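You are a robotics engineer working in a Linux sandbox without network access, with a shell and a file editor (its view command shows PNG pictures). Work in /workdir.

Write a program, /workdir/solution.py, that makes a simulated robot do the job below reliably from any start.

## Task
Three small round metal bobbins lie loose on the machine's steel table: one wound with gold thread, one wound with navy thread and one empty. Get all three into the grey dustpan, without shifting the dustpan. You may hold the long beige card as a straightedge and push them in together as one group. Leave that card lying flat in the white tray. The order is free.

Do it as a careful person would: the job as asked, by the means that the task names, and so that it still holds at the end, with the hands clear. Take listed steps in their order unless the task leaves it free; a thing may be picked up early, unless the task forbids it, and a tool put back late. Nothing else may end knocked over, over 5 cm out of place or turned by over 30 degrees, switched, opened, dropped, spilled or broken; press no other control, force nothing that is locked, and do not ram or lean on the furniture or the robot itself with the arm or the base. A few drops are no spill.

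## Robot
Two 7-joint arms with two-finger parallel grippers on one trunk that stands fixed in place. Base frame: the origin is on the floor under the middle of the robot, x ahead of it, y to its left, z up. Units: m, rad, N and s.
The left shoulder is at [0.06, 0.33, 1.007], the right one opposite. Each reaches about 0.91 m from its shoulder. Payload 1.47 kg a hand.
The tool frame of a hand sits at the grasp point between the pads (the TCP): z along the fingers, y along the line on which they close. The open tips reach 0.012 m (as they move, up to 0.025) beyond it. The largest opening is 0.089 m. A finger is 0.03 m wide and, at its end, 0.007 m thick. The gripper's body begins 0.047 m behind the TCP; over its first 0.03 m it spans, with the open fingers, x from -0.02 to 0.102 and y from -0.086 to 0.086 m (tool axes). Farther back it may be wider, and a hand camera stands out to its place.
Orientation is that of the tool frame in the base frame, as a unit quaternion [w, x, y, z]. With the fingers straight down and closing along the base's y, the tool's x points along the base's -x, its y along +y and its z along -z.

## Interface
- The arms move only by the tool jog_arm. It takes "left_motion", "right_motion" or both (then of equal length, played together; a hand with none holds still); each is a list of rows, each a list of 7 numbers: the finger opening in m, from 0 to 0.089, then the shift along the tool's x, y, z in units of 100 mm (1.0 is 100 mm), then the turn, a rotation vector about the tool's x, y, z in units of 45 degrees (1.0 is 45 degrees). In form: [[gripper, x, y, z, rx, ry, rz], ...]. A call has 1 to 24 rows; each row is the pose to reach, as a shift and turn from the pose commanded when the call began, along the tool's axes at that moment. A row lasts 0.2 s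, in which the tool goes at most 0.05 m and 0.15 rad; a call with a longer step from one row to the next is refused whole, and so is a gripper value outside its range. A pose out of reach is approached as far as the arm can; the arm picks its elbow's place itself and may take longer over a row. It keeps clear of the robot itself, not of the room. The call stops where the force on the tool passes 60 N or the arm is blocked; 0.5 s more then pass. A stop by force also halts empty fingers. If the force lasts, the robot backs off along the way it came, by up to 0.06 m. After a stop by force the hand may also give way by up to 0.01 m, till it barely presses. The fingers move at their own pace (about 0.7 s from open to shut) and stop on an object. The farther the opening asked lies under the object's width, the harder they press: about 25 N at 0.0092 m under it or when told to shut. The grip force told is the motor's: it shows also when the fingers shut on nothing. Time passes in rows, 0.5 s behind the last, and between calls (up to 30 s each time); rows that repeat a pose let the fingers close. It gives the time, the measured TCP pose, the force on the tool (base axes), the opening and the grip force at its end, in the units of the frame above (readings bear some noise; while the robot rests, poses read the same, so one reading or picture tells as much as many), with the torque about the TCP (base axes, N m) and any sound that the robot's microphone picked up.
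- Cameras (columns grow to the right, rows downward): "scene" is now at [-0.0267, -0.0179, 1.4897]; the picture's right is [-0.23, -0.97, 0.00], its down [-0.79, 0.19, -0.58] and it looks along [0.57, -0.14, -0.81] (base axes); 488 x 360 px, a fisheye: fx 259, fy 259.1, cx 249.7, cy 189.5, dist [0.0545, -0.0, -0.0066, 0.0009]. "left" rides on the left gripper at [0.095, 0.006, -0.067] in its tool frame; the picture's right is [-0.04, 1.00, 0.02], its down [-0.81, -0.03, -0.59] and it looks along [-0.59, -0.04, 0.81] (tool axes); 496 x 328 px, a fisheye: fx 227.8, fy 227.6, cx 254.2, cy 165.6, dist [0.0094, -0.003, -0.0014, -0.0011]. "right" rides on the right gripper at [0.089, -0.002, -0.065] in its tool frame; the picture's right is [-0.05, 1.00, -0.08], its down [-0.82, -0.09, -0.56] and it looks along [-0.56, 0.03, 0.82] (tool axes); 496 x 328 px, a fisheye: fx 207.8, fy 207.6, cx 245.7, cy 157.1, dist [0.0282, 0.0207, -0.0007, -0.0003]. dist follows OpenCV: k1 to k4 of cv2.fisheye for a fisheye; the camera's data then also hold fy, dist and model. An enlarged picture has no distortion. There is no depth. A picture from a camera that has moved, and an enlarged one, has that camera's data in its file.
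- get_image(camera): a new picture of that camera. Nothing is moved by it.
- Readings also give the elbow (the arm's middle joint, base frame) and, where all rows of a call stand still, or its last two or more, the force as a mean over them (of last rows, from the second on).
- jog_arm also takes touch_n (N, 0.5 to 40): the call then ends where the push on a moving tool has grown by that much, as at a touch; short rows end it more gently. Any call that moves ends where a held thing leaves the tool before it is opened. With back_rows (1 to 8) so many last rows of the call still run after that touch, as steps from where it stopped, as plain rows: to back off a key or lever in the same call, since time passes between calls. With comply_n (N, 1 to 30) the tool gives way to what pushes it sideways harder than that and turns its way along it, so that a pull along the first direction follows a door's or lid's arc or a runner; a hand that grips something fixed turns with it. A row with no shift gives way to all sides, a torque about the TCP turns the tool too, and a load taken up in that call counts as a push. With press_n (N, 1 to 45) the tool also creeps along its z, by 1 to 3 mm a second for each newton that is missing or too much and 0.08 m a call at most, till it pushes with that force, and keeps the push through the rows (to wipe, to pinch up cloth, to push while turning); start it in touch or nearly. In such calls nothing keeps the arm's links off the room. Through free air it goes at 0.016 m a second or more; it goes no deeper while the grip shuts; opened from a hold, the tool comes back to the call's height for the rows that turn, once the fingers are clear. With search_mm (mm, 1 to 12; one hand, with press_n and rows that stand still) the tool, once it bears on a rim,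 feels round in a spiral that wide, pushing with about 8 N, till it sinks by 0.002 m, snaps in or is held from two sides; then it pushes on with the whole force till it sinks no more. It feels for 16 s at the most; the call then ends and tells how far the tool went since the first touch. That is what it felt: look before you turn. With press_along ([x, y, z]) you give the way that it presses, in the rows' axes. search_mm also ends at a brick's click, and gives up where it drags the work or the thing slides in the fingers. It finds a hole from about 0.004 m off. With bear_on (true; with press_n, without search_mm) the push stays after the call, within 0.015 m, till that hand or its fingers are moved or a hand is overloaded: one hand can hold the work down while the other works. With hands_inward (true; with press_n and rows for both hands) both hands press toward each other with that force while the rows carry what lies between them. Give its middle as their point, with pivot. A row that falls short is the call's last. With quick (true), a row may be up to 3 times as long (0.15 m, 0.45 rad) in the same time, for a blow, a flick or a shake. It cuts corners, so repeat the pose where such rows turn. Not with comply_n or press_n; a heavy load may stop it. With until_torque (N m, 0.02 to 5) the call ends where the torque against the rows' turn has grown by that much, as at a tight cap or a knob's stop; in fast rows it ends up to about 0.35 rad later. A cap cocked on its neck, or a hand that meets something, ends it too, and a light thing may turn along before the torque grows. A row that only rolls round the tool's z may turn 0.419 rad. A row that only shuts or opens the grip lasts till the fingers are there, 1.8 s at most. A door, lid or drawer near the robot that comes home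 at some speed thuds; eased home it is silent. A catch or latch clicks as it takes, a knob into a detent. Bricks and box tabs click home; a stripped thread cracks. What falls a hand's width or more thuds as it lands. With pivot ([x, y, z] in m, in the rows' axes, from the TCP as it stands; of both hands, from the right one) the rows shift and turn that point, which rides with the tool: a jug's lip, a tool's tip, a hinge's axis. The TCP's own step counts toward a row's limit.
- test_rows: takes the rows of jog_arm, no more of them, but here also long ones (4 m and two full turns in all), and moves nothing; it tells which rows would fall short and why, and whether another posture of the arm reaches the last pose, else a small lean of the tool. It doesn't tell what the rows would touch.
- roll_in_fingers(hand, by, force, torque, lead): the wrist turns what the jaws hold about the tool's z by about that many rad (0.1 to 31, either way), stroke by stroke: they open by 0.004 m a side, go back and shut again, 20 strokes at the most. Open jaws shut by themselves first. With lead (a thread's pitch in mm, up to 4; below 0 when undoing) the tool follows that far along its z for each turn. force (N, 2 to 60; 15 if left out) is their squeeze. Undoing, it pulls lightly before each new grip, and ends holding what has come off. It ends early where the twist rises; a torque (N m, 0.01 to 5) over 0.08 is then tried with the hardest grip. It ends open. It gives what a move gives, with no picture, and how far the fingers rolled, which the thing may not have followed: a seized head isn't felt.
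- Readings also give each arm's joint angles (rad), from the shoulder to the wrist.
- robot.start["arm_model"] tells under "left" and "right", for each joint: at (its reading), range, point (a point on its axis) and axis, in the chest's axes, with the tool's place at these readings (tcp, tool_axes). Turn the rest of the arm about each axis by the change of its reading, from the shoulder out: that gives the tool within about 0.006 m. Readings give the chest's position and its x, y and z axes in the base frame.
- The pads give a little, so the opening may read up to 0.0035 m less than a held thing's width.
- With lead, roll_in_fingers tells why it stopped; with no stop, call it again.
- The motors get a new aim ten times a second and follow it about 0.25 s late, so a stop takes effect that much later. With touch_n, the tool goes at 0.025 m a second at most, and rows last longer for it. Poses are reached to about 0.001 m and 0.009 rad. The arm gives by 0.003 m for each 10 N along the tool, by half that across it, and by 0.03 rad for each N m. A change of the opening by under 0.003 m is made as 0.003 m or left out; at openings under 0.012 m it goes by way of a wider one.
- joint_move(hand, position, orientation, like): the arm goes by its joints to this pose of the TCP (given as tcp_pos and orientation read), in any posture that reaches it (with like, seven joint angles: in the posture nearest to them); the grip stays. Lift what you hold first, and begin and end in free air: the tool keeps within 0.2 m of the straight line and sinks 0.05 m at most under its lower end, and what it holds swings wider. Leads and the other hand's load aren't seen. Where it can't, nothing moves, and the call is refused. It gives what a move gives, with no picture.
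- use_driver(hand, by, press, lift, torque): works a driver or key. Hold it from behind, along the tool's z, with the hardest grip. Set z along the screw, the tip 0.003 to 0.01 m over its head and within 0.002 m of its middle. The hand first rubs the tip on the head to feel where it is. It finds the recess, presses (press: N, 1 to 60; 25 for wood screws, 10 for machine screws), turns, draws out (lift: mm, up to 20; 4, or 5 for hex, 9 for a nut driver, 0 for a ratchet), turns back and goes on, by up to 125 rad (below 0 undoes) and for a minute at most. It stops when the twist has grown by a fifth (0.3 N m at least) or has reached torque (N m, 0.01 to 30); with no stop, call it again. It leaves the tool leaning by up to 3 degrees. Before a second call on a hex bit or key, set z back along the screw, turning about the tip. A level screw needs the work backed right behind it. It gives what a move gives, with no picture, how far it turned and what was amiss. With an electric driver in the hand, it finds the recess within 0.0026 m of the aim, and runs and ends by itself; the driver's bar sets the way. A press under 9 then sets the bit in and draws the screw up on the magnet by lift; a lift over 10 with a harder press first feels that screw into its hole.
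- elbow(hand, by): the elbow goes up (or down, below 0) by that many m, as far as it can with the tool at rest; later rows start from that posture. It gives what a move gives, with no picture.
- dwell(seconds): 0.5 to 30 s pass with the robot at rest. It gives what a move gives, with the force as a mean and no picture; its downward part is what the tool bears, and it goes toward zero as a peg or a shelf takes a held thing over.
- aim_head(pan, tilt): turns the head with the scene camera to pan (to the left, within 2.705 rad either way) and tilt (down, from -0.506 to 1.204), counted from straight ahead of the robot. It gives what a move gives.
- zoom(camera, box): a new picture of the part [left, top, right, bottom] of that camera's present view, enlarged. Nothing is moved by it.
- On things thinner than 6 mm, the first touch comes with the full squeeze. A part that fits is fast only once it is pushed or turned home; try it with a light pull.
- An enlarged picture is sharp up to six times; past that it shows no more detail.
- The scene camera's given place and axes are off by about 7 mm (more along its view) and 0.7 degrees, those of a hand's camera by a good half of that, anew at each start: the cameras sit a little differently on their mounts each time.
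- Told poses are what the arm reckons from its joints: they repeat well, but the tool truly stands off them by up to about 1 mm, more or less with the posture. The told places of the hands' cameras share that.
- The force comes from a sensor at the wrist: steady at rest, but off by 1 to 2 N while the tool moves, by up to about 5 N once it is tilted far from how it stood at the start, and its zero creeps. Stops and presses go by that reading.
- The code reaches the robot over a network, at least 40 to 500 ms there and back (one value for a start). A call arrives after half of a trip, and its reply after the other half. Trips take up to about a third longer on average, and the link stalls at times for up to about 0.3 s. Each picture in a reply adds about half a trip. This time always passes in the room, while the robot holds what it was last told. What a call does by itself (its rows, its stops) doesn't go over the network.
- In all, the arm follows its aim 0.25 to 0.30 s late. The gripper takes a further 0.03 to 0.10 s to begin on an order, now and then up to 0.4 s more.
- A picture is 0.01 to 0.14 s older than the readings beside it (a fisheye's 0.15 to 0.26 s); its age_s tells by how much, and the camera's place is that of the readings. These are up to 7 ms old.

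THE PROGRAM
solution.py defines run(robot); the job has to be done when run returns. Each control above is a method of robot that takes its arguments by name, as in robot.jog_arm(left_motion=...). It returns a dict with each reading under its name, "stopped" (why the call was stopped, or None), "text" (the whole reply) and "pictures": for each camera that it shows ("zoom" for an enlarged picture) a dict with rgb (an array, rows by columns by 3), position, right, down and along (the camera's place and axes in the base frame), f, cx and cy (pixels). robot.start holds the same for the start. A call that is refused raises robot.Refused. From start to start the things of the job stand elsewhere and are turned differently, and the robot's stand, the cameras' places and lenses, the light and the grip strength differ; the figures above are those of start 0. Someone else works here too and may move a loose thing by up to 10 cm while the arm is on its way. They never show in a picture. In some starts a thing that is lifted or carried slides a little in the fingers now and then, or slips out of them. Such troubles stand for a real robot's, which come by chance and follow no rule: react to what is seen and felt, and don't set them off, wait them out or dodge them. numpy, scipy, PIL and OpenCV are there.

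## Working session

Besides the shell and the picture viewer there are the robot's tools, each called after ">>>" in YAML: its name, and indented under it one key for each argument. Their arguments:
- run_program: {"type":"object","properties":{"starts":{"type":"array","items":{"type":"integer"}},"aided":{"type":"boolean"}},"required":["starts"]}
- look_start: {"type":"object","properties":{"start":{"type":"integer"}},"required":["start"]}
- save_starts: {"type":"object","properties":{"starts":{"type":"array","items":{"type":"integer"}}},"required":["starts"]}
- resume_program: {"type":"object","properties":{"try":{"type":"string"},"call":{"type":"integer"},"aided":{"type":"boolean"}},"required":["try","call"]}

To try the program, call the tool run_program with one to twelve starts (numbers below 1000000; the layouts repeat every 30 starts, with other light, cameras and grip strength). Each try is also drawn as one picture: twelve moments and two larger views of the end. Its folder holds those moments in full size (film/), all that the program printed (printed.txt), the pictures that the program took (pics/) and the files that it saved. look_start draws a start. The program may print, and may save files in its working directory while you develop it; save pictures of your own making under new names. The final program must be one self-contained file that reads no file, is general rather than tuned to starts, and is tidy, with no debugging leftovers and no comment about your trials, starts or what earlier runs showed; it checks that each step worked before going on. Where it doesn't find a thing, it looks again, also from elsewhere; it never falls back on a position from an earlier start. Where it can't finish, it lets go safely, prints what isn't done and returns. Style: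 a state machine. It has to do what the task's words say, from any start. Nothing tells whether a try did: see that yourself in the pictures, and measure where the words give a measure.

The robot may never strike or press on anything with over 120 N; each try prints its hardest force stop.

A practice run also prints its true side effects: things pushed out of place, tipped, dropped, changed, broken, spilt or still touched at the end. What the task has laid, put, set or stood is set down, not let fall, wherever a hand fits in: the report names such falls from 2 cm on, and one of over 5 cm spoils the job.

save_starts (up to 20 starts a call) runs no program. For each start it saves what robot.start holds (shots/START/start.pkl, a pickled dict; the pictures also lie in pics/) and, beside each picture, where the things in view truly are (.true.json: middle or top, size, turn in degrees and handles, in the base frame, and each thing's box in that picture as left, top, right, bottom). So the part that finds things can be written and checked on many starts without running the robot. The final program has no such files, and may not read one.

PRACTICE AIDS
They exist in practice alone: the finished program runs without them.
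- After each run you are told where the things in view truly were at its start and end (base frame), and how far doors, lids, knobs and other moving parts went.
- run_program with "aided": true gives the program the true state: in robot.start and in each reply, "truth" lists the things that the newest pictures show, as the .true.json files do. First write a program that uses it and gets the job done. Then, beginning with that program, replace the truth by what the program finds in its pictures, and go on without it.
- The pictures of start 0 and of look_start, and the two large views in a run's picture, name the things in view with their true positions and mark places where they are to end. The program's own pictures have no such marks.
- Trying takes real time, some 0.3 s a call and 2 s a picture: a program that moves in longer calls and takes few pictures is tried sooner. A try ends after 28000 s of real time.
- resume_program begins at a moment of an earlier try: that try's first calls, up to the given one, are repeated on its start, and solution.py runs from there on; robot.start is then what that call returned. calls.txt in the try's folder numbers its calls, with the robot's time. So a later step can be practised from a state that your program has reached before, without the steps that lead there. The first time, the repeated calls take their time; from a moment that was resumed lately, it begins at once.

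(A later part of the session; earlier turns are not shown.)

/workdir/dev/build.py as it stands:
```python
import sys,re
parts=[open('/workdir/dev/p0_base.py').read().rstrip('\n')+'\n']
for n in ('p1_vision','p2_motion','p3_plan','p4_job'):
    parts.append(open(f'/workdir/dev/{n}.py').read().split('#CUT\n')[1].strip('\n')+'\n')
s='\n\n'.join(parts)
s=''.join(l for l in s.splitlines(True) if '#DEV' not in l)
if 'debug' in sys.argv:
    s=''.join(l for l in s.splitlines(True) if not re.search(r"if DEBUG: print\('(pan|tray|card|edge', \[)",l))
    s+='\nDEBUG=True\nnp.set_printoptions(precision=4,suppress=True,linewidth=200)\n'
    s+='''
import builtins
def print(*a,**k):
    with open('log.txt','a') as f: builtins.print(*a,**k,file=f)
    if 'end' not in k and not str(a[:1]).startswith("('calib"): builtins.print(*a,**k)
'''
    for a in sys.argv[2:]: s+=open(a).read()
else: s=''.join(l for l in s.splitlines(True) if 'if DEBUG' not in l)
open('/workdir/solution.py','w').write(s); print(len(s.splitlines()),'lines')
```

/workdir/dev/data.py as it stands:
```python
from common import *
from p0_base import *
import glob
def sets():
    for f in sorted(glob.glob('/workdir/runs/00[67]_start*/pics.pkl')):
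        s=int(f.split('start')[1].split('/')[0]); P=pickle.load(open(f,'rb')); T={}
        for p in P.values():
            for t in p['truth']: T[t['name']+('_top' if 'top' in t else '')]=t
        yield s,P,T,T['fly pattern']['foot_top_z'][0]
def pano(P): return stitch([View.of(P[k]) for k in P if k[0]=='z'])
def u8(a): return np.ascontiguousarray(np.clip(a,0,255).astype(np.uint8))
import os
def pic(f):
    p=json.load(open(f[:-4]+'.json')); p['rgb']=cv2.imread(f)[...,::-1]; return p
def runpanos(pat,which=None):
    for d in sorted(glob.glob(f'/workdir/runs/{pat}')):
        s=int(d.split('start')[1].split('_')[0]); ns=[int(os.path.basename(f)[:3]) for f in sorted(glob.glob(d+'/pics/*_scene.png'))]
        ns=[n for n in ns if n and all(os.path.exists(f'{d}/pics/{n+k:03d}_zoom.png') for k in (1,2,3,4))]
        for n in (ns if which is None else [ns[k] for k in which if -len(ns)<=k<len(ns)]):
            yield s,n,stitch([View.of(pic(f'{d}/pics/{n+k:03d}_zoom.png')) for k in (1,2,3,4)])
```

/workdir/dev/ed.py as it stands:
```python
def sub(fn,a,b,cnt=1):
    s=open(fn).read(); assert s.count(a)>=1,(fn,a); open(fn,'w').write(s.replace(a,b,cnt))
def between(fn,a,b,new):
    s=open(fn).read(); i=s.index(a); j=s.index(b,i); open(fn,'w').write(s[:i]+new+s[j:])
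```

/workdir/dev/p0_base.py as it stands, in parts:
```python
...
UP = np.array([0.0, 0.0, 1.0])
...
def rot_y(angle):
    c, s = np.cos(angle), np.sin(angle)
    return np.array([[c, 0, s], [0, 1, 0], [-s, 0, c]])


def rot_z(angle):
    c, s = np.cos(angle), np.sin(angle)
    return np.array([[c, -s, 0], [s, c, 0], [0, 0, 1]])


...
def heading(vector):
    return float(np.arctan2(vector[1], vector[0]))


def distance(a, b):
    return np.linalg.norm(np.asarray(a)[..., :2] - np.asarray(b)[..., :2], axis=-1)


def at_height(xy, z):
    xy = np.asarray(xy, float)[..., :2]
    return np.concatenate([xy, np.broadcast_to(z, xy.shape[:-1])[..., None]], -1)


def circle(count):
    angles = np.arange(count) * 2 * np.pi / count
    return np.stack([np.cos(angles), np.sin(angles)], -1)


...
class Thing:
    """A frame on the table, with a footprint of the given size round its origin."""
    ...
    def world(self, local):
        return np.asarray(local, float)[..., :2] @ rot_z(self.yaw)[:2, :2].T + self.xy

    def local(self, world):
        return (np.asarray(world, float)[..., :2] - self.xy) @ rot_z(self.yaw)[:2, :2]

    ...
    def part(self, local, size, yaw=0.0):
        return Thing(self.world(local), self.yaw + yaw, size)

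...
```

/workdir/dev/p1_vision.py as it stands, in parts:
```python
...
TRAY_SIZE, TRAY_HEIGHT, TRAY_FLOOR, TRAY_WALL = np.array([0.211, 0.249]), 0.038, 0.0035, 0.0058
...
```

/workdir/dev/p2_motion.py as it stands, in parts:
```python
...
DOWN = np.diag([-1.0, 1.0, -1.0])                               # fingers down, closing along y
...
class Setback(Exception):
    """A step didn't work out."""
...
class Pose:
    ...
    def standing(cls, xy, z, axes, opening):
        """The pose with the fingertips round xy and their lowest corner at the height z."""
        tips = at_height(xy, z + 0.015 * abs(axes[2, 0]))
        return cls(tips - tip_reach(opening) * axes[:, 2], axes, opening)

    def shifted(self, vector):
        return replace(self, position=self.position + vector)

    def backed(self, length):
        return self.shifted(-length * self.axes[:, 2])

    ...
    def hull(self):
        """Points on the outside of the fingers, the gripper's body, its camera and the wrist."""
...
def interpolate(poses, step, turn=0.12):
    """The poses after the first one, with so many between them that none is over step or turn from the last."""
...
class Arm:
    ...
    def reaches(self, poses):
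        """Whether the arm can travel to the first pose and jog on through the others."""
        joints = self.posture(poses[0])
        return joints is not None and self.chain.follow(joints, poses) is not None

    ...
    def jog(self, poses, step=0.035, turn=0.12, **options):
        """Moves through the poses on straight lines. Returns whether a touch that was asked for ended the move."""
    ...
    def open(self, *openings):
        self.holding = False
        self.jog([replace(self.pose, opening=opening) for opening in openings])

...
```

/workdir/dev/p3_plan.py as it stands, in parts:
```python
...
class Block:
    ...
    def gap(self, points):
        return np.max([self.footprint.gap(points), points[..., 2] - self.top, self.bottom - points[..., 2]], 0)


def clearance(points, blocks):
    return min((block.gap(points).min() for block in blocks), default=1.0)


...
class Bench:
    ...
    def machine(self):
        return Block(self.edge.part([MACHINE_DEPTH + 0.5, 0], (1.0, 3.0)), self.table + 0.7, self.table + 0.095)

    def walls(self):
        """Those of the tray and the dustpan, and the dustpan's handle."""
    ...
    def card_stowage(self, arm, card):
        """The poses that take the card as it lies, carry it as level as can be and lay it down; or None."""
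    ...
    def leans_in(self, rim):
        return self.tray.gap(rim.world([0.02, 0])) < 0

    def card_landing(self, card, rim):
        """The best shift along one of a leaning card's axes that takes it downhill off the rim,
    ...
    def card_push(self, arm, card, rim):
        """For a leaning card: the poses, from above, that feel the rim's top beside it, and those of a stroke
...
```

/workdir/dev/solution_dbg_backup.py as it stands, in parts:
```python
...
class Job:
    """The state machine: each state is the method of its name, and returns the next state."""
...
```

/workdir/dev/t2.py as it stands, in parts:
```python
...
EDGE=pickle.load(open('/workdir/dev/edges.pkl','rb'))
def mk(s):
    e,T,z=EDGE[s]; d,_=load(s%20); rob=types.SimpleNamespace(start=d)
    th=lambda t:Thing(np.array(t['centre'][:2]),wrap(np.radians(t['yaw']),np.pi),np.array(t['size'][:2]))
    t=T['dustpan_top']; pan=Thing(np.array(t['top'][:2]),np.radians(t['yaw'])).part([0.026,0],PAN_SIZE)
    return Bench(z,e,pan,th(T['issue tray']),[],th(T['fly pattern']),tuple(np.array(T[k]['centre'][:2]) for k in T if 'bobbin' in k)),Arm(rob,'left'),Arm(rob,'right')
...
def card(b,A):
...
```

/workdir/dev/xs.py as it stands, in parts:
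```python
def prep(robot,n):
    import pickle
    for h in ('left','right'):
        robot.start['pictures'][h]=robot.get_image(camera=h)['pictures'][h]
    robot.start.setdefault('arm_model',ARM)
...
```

```bash
cd /workdir/dev && export OMP_NUM_THREADS=1 && cat t2.py | head -50; cat > t16.py <<'EOF'
from t2 import *
def why(b,arm,card,rim):
    self=b
    _, way, length = self.card_landing(card, rim)
    push = Thing(card.xy, heading(way))
    outline, uphill = push.local(card.outline()), -rim.local(card.outline())[:, 0]
    back, half = outline.max(0)
    aside = np.clip(outline[uphill > min(uphill.max() - 0.012, 0), 1].mean(), 0.015 - half, half - 0.015)
    spots = replace(self.tray, size=self.tray.size - TRAY_WALL).outline()
    spots = spots[(card.gap(spots) > 0.045) & (np.abs(self.edge.local(spots)[:, 0] - 0.12) < 0.08)]
    spot = spots[np.argmin(distance(spots, card.xy))]
    o=f'way {np.degrees(push.yaw):.0f} len {length:.3f} card {card.xy.round(3)} {np.degrees(card.yaw):.0f} rim {np.degrees(rim.yaw):.0f}\n'
    for lean, roll in product((0, 0.15, 0.3), (np.pi / 2, -np.pi / 2)):
        stroke = push.world([(-back - 0.033 - 0.04 * lean, aside), (length - back - 0.035, aside), (length - back, aside)])
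        top, *stroke = (Pose.standing(xy, self.table + TRAY_HEIGHT + 0.001, rot_y(tilt) @ rot_z(push.yaw + roll) @ DOWN, 0.004)
                        for xy, tilt in zip((spot, *stroke), (0, -lean, 0, 0)))
        poses = [top.backed(0.07), top, stroke[0].shifted(0.07 * UP), *stroke]
        o+=f'   {lean} {roll:.1f} mach {[round(clearance(p.hull(),[b.machine()])*1000) for p in poses]} walls {[round(clearance(p.hull(),b.walls())*1000) for p in poses]} reach {[arm.reaches(poses[:k]) for k in range(1,7)]}\n'
    return o
def one(s):
    b,L,R=mk(s); A={'left':L,'right':R}; b.bobbins=(); card(b,A); c0=b.card
    ap,carry,lay=b.card_stowage(L,c0); g=ap[-1]; loc=(at_height(c0.xy,b.table)-g.position)@g.axes
    o=f'{s} '; rng=np.random.default_rng(s)
    for p in interpolate(carry,0.02,0.1)[5::2]:
        xy=(p.position+p.axes@loc)[:2]+rng.normal(0,0.008,2); c=Thing(xy,heading(p.axes[:,2])+rng.normal(0,0.08),c0.size); gap=b.tray.gap(c.outline())
        if gap.max()<-TRAY_WALL or gap.min()>0: continue
        b.card=c
        rims=[b.tray.part(w*(b.tray.size-TRAY_WALL)/2,(0,0),heading(w)) for w in circle(4)]
        rim=max(rims,key=lambda r:r.local(c.outline())[:,0].max())
        if rim.local(c.xy)[0]<0: rim.yaw+=np.pi
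        push=b.card_push(L,c,rim)
        if not push: o+=f'in={b.leans_in(rim)} '+why(b,L,c,rim)
    return o
from multiprocessing import Pool
for o in Pool(2).imap(one,[int(a) for a in sys.argv[1:]] or list(EDGE)): print(o,flush=True)
EOF
python3 t16.py 33 36 47 48
```

```text
from data import *
from p3_plan import *
import time,sys,types,os
np.set_printoptions(precision=3,suppress=True,linewidth=200)
EDGE=pickle.load(open('/workdir/dev/edges.pkl','rb'))
def mk(s):
    e,T,z=EDGE[s]; d,_=load(s%20); rob=types.SimpleNamespace(start=d)
    th=lambda t:Thing(np.array(t['centre'][:2]),wrap(np.radians(t['yaw']),np.pi),np.array(t['size'][:2]))
    t=T['dustpan_top']; pan=Thing(np.array(t['top'][:2]),np.radians(t['yaw'])).part([0.026,0],PAN_SIZE)
    return Bench(z,e,pan,th(T['issue tray']),[],th(T['fly pattern']),tuple(np.array(T[k]['centre'][:2]) for k in T if 'bobbin' in k)),Arm(rob,'left'),Arm(rob,'right')
def bob(b,A):
    o=''
    for xy in sorted(b.bobbins,key=lambda xy:distance(xy,b.pan.xy)):
        j=b.bobbin_job(A,xy)
        if j is None: o+='NOGRIP '
        else:
            a,g,sp=j; c=b.bobbin_carry(a,a.posture(g[1]),g[1],xy,sp)
            o+=f"[{a.hand[0]} l{np.degrees(np.arcsin(g[1].axes[2,0])):.0f} c{clearance(hulls(g),b.fixtures()+b.bobbin_blocks(xy))*1000:.0f} h{round((max(p.tip_height() for p in c)-b.table)*1000)} v{len(b.viewpoints(a,at_height(xy,b.table+.011),.11))}] "
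        b.bobbins=tuple(q for q in b.bobbins if q is not xy)+((b.pan_spots()[0][0][-1]),)
    return o
def card(b,A):
    o=''
    for it in range(5):
        st=b.card_stowage(A['left'],b.card)
        if st: return o+f"OK y {b.card.xy[1]:.2f} a {np.degrees(wrap(b.card.yaw,np.pi)):.0f} wrist {st[0][1].backed(.26).position[1]:.2f} pitch {np.degrees(np.arcsin(-st[1][3].axes[2,2])):.0f} room {b.gaps(b.card.outline()).min(0)}"
        t0=time.time(); j=b.card_slide(A)
        if j is None: return o+f'NOSLIDE routes {len(list(b.card_routes()))} {time.time()-t0:.0f}s'
        p=j[1][-1]; o+=f'{j[0].hand[0]}{len(j[1])//2-1} {time.time()-t0:.1f}s '
        b.card=Thing(p.backed(-0.018).position[:2],wrap(heading(p.axes[:,1]),np.pi)+0.03,b.card.size)
    return o+'LOOP'
def one(s):
    b,L,R=mk(s); A={'left':L,'right':R}; o=f'{s} '
    if 'b' in sys.argv[1]: o+=bob(b,A)
    if 'c' in sys.argv[1]: b.bobbins=(); o+=card(b,A)
    return o
if __name__=='__main__':
    from multiprocessing import Pool
    for o in Pool(2).imap(one,[int(a) for a in sys.argv[2:]] or list(EDGE)): print(o,flush=True)
33 in=False way -71 len 0.125 card [0.556 0.047] 19 rim -85
   0 1.6 mach [58, 58, 200, 200, 146, 130] walls [71, 1, 71, 13, 1, 8] reach [False, False, False, False, False, False]
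   0 -1.6 mach [-3, -3, 139, 139, 85, 69] walls [71, 1, 71, 13, 1, 8] reach [False, False, False, False, False, False]
   0.15 1.6 mach [58, 58, 223, 223, 146, 130] walls [71, 1, 71, 12, 1, 8] reach [False, False, False, False, False, False]
   0.15 -1.6 mach [-3, -3, 157, 157, 85, 69] walls [71, 1, 71, 12, 1, 8] reach [False, False, False, False, False, False]
   0.3 1.6 mach [58, 58, 244, 244, 146, 130] walls [71, 1, 70, 11, 1, 8] reach [False, False, False, False, False, False]
   0.3 -1.6 mach [-3, -3, 176, 176, 85, 69] walls [71, 1, 70, 11, 1, 8] reach [False, False, False, False, False, False]

36 in=False way -99 len 0.084 card [0.573 0.084] -9 rim -94
   0 1.6 mach [67, 67, 154, 154, 159, 162] walls [71, 1, 71, 69, 3, 6] reach [False, False, False, False, False, False]
   0 -1.6 mach [0, 0, 87, 87, 92, 95] walls [71, 1, 71, 69, 3, 6] reach [True, True, True, True, True, True]
   0.15 1.6 mach [67, 67, 181, 181, 159, 162] walls [71, 1, 71, 57, 3, 6] reach [False, False, False, False, False, False]
   0.15 -1.6 mach [0, 0, 102, 102, 92, 95] walls [71, 1, 71, 64, 3, 6] reach [True, True, True, True, True, True]
   0.3 1.6 mach [67, 67, 188, 188, 159, 162] walls [71, 1, 72, 41, 3, 6] reach [False, False, False, False, False, False]
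   0.3 -1.6 mach [0, 0, 119, 119, 92, 95] walls [71, 1, 72, 59, 3, 6] reach [True, True, True, True, True, True]

47 in=False way -101 len 0.044 card [0.471 0.08 ] -11 rim -71
   0 1.6 mach [66, 66, 154, 154, 166, 175] walls [71, 1, 71, 21, 1, 8] reach [False, False, False, False, False, False]
   0 -1.6 mach [-2, -2, 86, 86, 98, 107] walls [71, 1, 71, 21, 1, 8] reach [True, True, True, True, True, True]
   0.15 1.6 mach [66, 66, 173, 173, 166, 175] walls [71, 1, 71, 25, 1, 8] reach [False, False, False, False, False, False]
   0.15 -1.6 mach [-2, -2, 100, 100, 98, 107] walls [71, 1, 71, 25, 1, 8] reach [True, True, True, True, True, True]
   0.3 1.6 mach [66, 66, 185, 185, 166, 175] walls [71, 1, 70, 30, 1, 8] reach [False, False, False, False, False, False]
   0.3 -1.6 mach [-2, -2, 116, 116, 98, 107] walls [71, 1, 70, 30, 1, 8] reach [True, True, True, True, True, True]

48 in=False way -104 len 0.081 card [0.524 0.037] -14 rim -89
   0 1.6 mach [68, 68, 155, 155, 166, 171] walls [71, 1, 71, 54, 1, 8] reach [False, False, False, False, False, False]
   0 -1.6 mach [0, 0, 87, 87, 98, 102] walls [71, 1, 71, 54, 1, 8] reach [True, True, True, True, True, True]
   0.15 1.6 mach [68, 68, 178, 178, 166, 171] walls [71, 1, 73, 56, 1, 8] reach [False, False, False, False, False, False]
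   0.15 -1.6 mach [0, 0, 101, 101, 98, 102] walls [71, 1, 73, 56, 1, 8] reach [True, True, True, True, True, True]
   0.3 1.6 mach [68, 68, 188, 188, 166, 171] walls [71, 1, 75, 41, 1, 8] reach [False, False, False, False, False, False]
   0.3 -1.6 mach [0, 0, 118, 118, 98, 102] walls [71, 1, 75, 55, 1, 8] reach [True, True, True, True, True, True]
```

```bash
cd /workdir/dev && export OMP_NUM_THREADS=1 && python3 - <<'EOF'
from ed import *
sub('p3_plan.py','''        spots = spots[(card.gap(spots) > 0.045) & (np.abs(self.edge.local(spots)[:, 0] - 0.12) < 0.08)]
        spot = spots[np.argmin(distance(spots, card.xy))]
        for lean, roll in product((0, 0.15, 0.3), (np.pi / 2, -np.pi / 2)):
''','''        spots = sorted(spots[card.gap(spots) > 0.045], key=lambda xy: distance(xy, card.xy) + self.edge.local(xy)[0])
        for spot, lean, roll in product(spots[:24:4], (0, 0.15, 0.3), (np.pi / 2, -np.pi / 2)):
''')
EOF
timeout 560 python3 t15.py
```

```text
30 T T O O L P P . . . . 
31 T T O O O L P P P . . . 
32 T O O O P P P . . . P 
33 O O-NOSLIDE O O-NOSLIDE L P P . . . . 
34 T O O O O L P . . . . . 
35 T T O O O L P P P . . p(1,47,9) 
36 T T O O O P P . . . . 
37 T T O O O L P P . . . . 
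38 T T T O O O O L L . . . L . 
39 T T O O O L P P . . . . 
40 T O O O P P . . . . 
41 T T O O P P P . . 
42 T T O O P P P . . . . 
43 T T O O L L P P . . . 
44 T T T O O L P P . . . . 
46 T T O O P P . . P P 
47 T T O O P P P . . . . 
48 T O O P P P . . . . 
49 T T O O O p(-7,7,23) L L L . 
50 T T O O p(-42,11,-29) . . . . . 
51 T O O O P L L L L . 
53 T T O O O L L P . P . . 
54 T T O O O O L P . . . . . . 
57 T T T O O L P P . P P P . 
```

```bash
cd /workdir/dev && cat > x2.py <<'EOF'

def run(robot):
    prep(robot,0); job=Job(robot); job.table=0.9256; job.run()
EOF
python3 build.py debug xs.py x2.py; sed -n 105,125p ../runs/019_start98/calls.txt; grep -n "" ../runs/019_start66/log.txt | tail -30 | cut -c1-250
```

```text
1559 lines
105 221.3 s joint_move
106 221.6 s zoom
107 224.7 s joint_move
108 225.0 s zoom
109 230.0 s joint_move
110 232.2 s jog_arm
111 235.1 s jog_arm
112 236.9 s jog_arm
113 238.3 s jog_arm
114 242.9 s jog_arm
115 244.6 s jog_arm
116 248.4 s joint_move
117 249.7 s aim_head
118 249.9 s get_image
119 250.3 s zoom
120 250.7 s zoom
121 251.1 s zoom
122 251.5 s zoom
123 256.1 s joint_move
124 256.4 s zoom
125 260.1 s joint_move
44:MEASURE_CARD @339.5 agree [-0.6  0.6] above 0.67 at [124.1  29.2] 1.0 [0.0704 0.1925] 
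45:SLIDE_CARD @348.7 SLIDE_CARD: there is no free way for the card to the table's edge
46:
47:LET_GO @348.7 
48:SURVEY @348.7 (50, 484, -481) (47, 534, -463) (37, 589, -443) 
49:MEASURE_CARD @353.6 agree [ 0.3 -0.2] above 0.67 at [124.4  29.8] 0.9 [0.0702 0.1919] 
50:SLIDE_CARD @363.0 SLIDE_CARD: there is no free way for the card to the table's edge
51:
52:LET_GO @363.0 
53:SURVEY @363.0 (51, 485, -482) (46, 534, -463) (36, 589, -443) 
54:MEASURE_CARD @367.0 agree [0.1 0.3] above 0.68 at [124.6  29.6] 1.0 [0.0703 0.1924] 
55:SLIDE_CARD @376.5 SLIDE_CARD: there is no free way for the card to the table's edge
56:
57:LET_GO @376.5 
58:SURVEY @376.5 (50, 485, -481) (48, 534, -463) (37, 589, -443) 
59:MEASURE_CARD @380.5 agree [0.1 0. ] above 0.68 at [124.6  29.9] 1.0 [0.0699 0.1917] 
60:SLIDE_CARD @391.5 SLIDE_CARD: there is no free way for the card to the table's edge
61:
62:LET_GO @391.5 
63:SURVEY @391.5 (49, 485, -481) (47, 534, -463) (38, 589, -443) 
64:MEASURE_CARD @396.4 agree [-0.2 -0. ] above 0.67 at [124.4  29.9] 1.1 [0.0702 0.1925] 
65:SLIDE_CARD @406.7 SLIDE_CARD: there is no free way for the card to the table's edge
66:
67:LET_GO @406.7 
68:SURVEY @406.7 (50, 485, -481) (46, 534, -463) (37, 589, -443) 
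69:MEASURE_CARD @410.7 agree [-0.1 -0.1] above 0.67 at [124.3  29.9] 0.9 [0.0701 0.192 ] 
70:SLIDE_CARD @421.7 SLIDE_CARD: there is no free way for the card to the table's edge
71:
72:LET_GO @421.7 
73:SURVEY @421.7 (50, 485, -481) (46, 534, -463) (38, 589, -443) Not done: the card wasn't seen lying flat in the tray.
```

>>> resume_program:
  try: "019_start98"
  call: 116

```text
start 98: the program ran to its end; ended at 262 s after 11 calls; force stops 0; side effects: none; picture: runs/021_start98/film.png
truly, at the start (base frame, m): full gold bobbin middle [0.506, 0.041, 0.93], turned -21.0 degrees; dustpan top [0.583, -0.372, 0.93], turned 82.0 degrees; empty bobbin middle [0.632, -0.132, 0.93], turned 120.0 degrees; full navy bobbin middle [0.498, -0.119, 0.93], turned -7.0 degrees; fly pattern middle [0.553, -0.058, 0.926], turned -5.0 degrees; issue tray top [0.608, 0.228, 0.928], turned 86.0 degrees; dustpan middle [0.578, -0.41, 0.956], turned 82.0 degrees
truly, at the end (base frame, m): full gold bobbin middle [0.583, -0.376, 0.934], turned 19.0 degrees; dustpan top [0.583, -0.372, 0.93], turned 82.0 degrees; empty bobbin middle [0.637, -0.385, 0.934], turned 119.0 degrees; full navy bobbin middle [0.526, -0.371, 0.934], turned -8.0 degrees; fly pattern middle [0.599, 0.189, 0.93], turned 76.0 degrees; issue tray top [0.608, 0.228, 0.928], turned 86.0 degrees
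Done: the three bobbins are in the dustpan and the card lies flat in the tray.
```

```bash
cd /workdir && cat runs/021_start98/log.txt; echo; cat runs/021_start98/calls.txt | tail -15; grep -n "" runs/019_start98/log.txt | sed -n 20,50p | cut -c1-200; grep -n "" runs/019_start66/log.txt | sed -n 20,44p | cut -c1-200
```

```text
SURVEY @249.2 (59, 536, -374) (58, 593, -379) (40, 647, -388) (6, 616, -618) (4, 628, 187) (4, 619, 151) 
CHECK_CARD @249.2 above 0.63 gap -0.0102 Done: the three bobbins are in the dustpan and the card lies flat in the tray.

113 238.3 s jog_arm
114 244.1 s jog_arm
115 245.5 s jog_arm
116 249.2 s joint_move
117 249.5 s get_image
118 249.9 s get_image
119 251.3 s aim_head
120 251.5 s get_image
121 251.9 s zoom
122 252.3 s zoom
123 252.8 s zoom
124 253.2 s zoom
125 258.9 s joint_move
126 259.2 s zoom
127 262.3 s joint_move
20:MEASURE_CARD @212.2 agree [ 0.3 -0.1] above 0.65 at [ 35.3 -51. ] -32.8 [0.072  0.2033] 
21:TAKE_CARD @224.7 
22:LAY_CARD @236.9 LAY_CARD: stopped in row 20 (left hand): the held thing left the tool; the commanded pose is now the measured one
23:
24:LET_GO @242.9 
25:SURVEY @244.6 (58, 585, -375) (57, 528, -370) (41, 639, -384) (6, 608, -614) 
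26:CHECK_CARD @248.4 above 0.58 gap 0.0994 
27:PUSH_CARD_OFF_RIM @256.1 Thing(xy=array([0.6157, 0.1387]), yaw=np.float64(0.6726344710505776), size=array([0.0764, 0.1981])) 
28:SURVEY @273.0 (58, 585, -375) (57, 528, -370) (40, 639, -384) (6, 608, -614) 
29:CHECK_CARD @277.9 above 0.58 gap 0.0491 
30:PUSH_CARD_OFF_RIM @286.4 Thing(xy=array([0.635 , 0.1664]), yaw=np.float64(0.9235040717321863), size=array([0.0724, 0.1989])) 
31:SURVEY @302.1 (57, 585, -375) (56, 528, -370) (41, 639, -384) (5, 608, -613) 
32:CHECK_CARD @307.8 above 0.58 gap 0.0492 
33:PUSH_CARD_OFF_RIM @316.4 Thing(xy=array([0.6351, 0.1662]), yaw=np.float64(0.9244601295148454), size=array([0.0726, 0.1988])) 
34:SURVEY @332.4 (57, 528, -370) (57, 585, -375) (40, 639, -384) (5, 608, -613) 
35:CHECK_CARD @338.1 above 0.57 gap 0.0491 
36:PUSH_CARD_OFF_RIM @345.8 Thing(xy=array([0.635 , 0.1663]), yaw=np.float64(0.9238740359685376), size=array([0.0724, 0.1989])) 
37:SURVEY @361.8 (58, 585, -375) (56, 528, -370) (41, 639, -384) (6, 608, -613) 
38:CHECK_CARD @366.8 above 0.57 gap 0.0479 
39:PUSH_CARD_OFF_RIM @374.5 Thing(xy=array([0.6375, 0.1679]), yaw=np.float64(0.9195842316012719), size=array([0.0727, 0.1974])) 
40:SURVEY @389.4 (57, 585, -375) (56, 528, -370) (41, 639, -384) (6, 608, -613) 
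41:CHECK_CARD @395.1 above 0.57 gap 0.0475 
42:PUSH_CARD_OFF_RIM @402.9 Thing(xy=array([0.6377, 0.1679]), yaw=np.float64(0.9212289328007652), size=array([0.0728, 0.1974])) 
43:SURVEY @418.6 (58, 585, -375) (56, 528, -370) (41, 639, -384) (5, 608, -613) 
44:CHECK_CARD @424.5 above 0.57 gap 0.0483 
45:PUSH_CARD_OFF_RIM @432.2 Thing(xy=array([0.6371, 0.1683]), yaw=np.float64(0.9208090895511334), size=array([0.0726, 0.198 ])) 
46:SURVEY @447.9 (58, 585, -375) (56, 528, -370) (41, 639, -384) (5, 608, -613) 
47:CHECK_CARD @453.7 above 0.57 gap 0.0473 
48:PUSH_CARD_OFF_RIM @461.5 Thing(xy=array([0.6373, 0.1682]), yaw=np.float64(0.9185999783744521), size=array([0.0728, 0.1984])) 
49:SURVEY @477.2 (57, 585, -375) (57, 528, -370) (41, 639, -384) (5, 608, -614) 
50:CHECK_CARD @482.9 above 0.57 gap 0.0474 
20:agree [-1.3 -0.1] above 0.71 at [112.8 -24.9] -80.1 [0.0682 0.1911] 
21:SLIDE_CARD @155.1 edge [  2.5 -59.6] 
22:SLIDE_CARD @170.6 seen (array([-0.1, -0.2]), np.float64(0.0), array([0.0685, 0.1936])) tip -0.0 left 6 to [ 36.2 -61.6] -30 
23:SURVEY @196.4 (50, 484, -480) (48, 534, -462) (38, 588, -442) (5, 515, -58) (5, 485, -37) 
24:MEASURE_CARD @201.6 agree [ 0.1 -1. ] above 0.7 at [ 34.5 -65.3] -29.4 [0.0696 0.1932] 
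25:SLIDE_CARD @210.7 seen (array([-0.3,  0.6]), np.float64(0.0), array([0.0688, 0.1936])) tip 0.5 left 2 to [ 18.2 -56. ] -29 
26:SURVEY @225.7 (49, 485, -481) (47, 534, -463) (38, 589, -443) (5, 471, -29) 
27:MEASURE_CARD @231.0 agree [0.6 0.5] above 0.7 at [ 21.3 -59. ] -29.3 [0.0696 0.1928] 
28:TAKE_CARD @241.0 
29:LAY_CARD @252.7 LAY_CARD: stopped in row 17 (left hand): the held thing left the tool; the commanded pose is now the measured one
30:
31:LET_GO @257.8 
32:SURVEY @259.2 (50, 534, -462) (48, 485, -481) (37, 589, -442) 
33:CHECK_CARD @265.2 above 0.61 gap 0.0848 
34:PUSH_CARD_OFF_RIM @273.4 Thing(xy=array([0.5833, 0.1161]), yaw=np.float64(0.0774048514589869), size=array([0.0762, 0.1947])) 
35:SURVEY @288.9 (48, 534, -462) (47, 485, -481) (38, 589, -442) 
36:CHECK_CARD @294.2 above 0.61 gap 0.0787 
37:PUSH_CARD_OFF_RIM @302.2 Thing(xy=array([0.5825, 0.1125]), yaw=np.float64(0.06342242920639185), size=array([0.0755, 0.188 ])) 
38:SURVEY @318.2 (48, 534, -462) (47, 485, -481) (38, 589, -442) 
39:MEASURE_CARD @325.9 agree [-0.1 -1.2] above 0.68 at [124.7  30.4] 1.0 [0.0703 0.1921] 
40:SLIDE_CARD @335.3 SLIDE_CARD: there is no free way for the card to the table's edge
41:
42:LET_GO @335.3 
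43:SURVEY @335.3 (49, 534, -464) (47, 485, -482) (40, 589, -443) 
44:MEASURE_CARD @339.5 agree [-0.6  0.6] above 0.67 at [124.1  29.2] 1.0 [0.0704 0.1925] 
```

View /workdir/runs/021_start98/film.png

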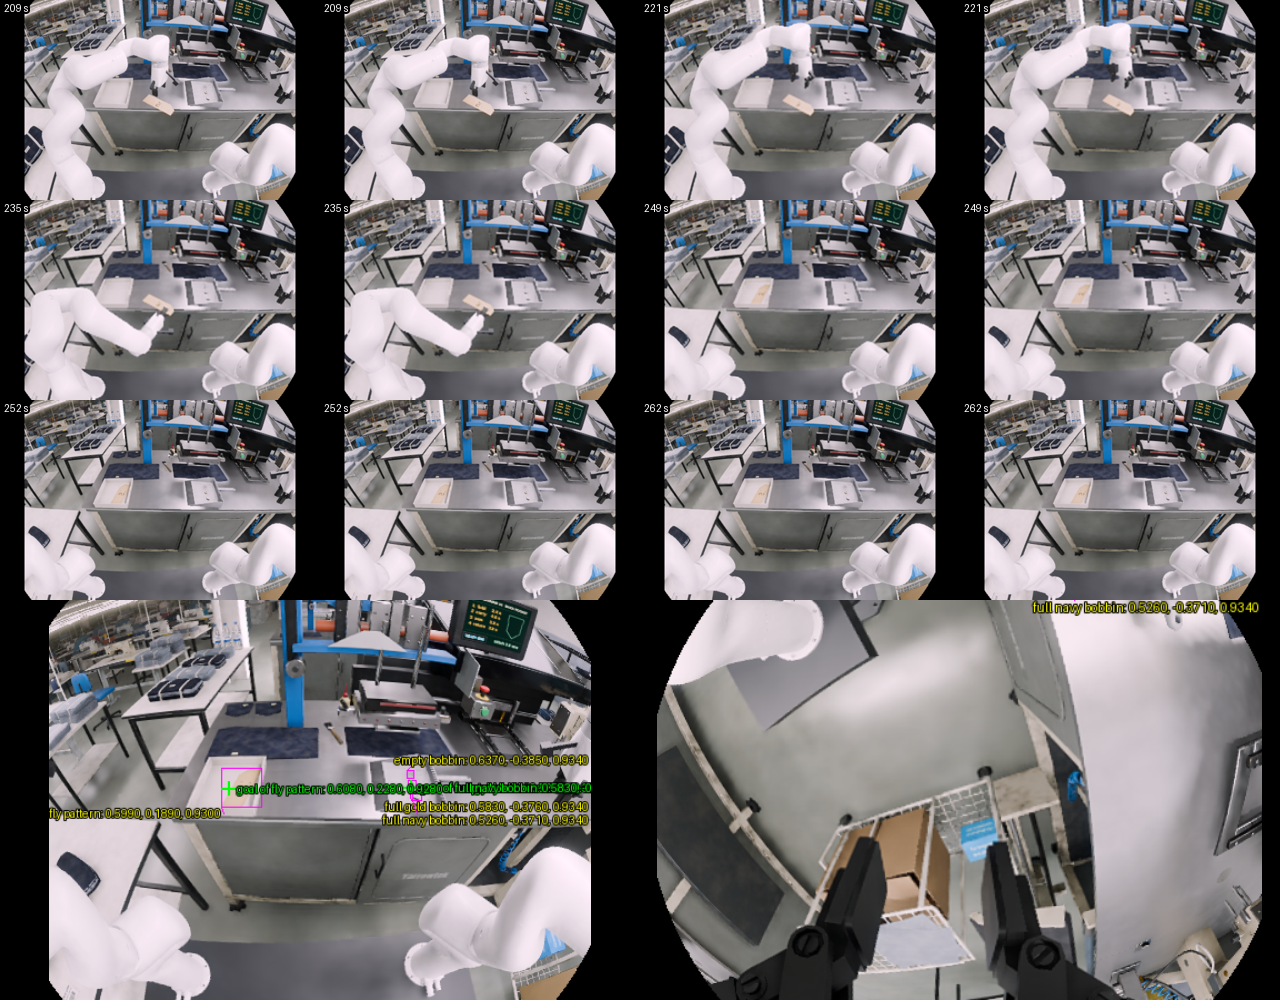

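```bash
cd /workdir/dev && cat > x3.py <<'EOF'

plain_lay=Job.lay_card
def lay_card(self):
    if getattr(self,'dropped',False): return plain_lay(self)
    self.dropped=True
    arm,(carry,lay),b=self.left,self.load,self.bench
    g=arm.pose; loc=(at_height(b.card.xy,b.table)-g.position)@g.axes
    path=interpolate(carry,0.02,0.1)
    ks=[k for k,p in enumerate(path) if (lambda gap:gap.max()>0.005 and gap.min()<-0.012)(b.tray.gap(Thing((p.position+p.axes@loc)[:2],heading(p.axes[:,2]),b.card.size).outline()))]
    k=int(np.random.default_rng(int(self.table*1e6)).choice(ks)); print('RELEASE',k,ks,end=' ')
    arm.jog(carry[:1],step=0.004); arm.jog(path[:k+1],step=0.021,turn=0.11)
    arm.open(0.02,0.03,0.03)
    raise Setback('practice release')
Job.lay_card=lay_card
EOF
python3 build.py debug x3.py
```

```text
1559 lines
```

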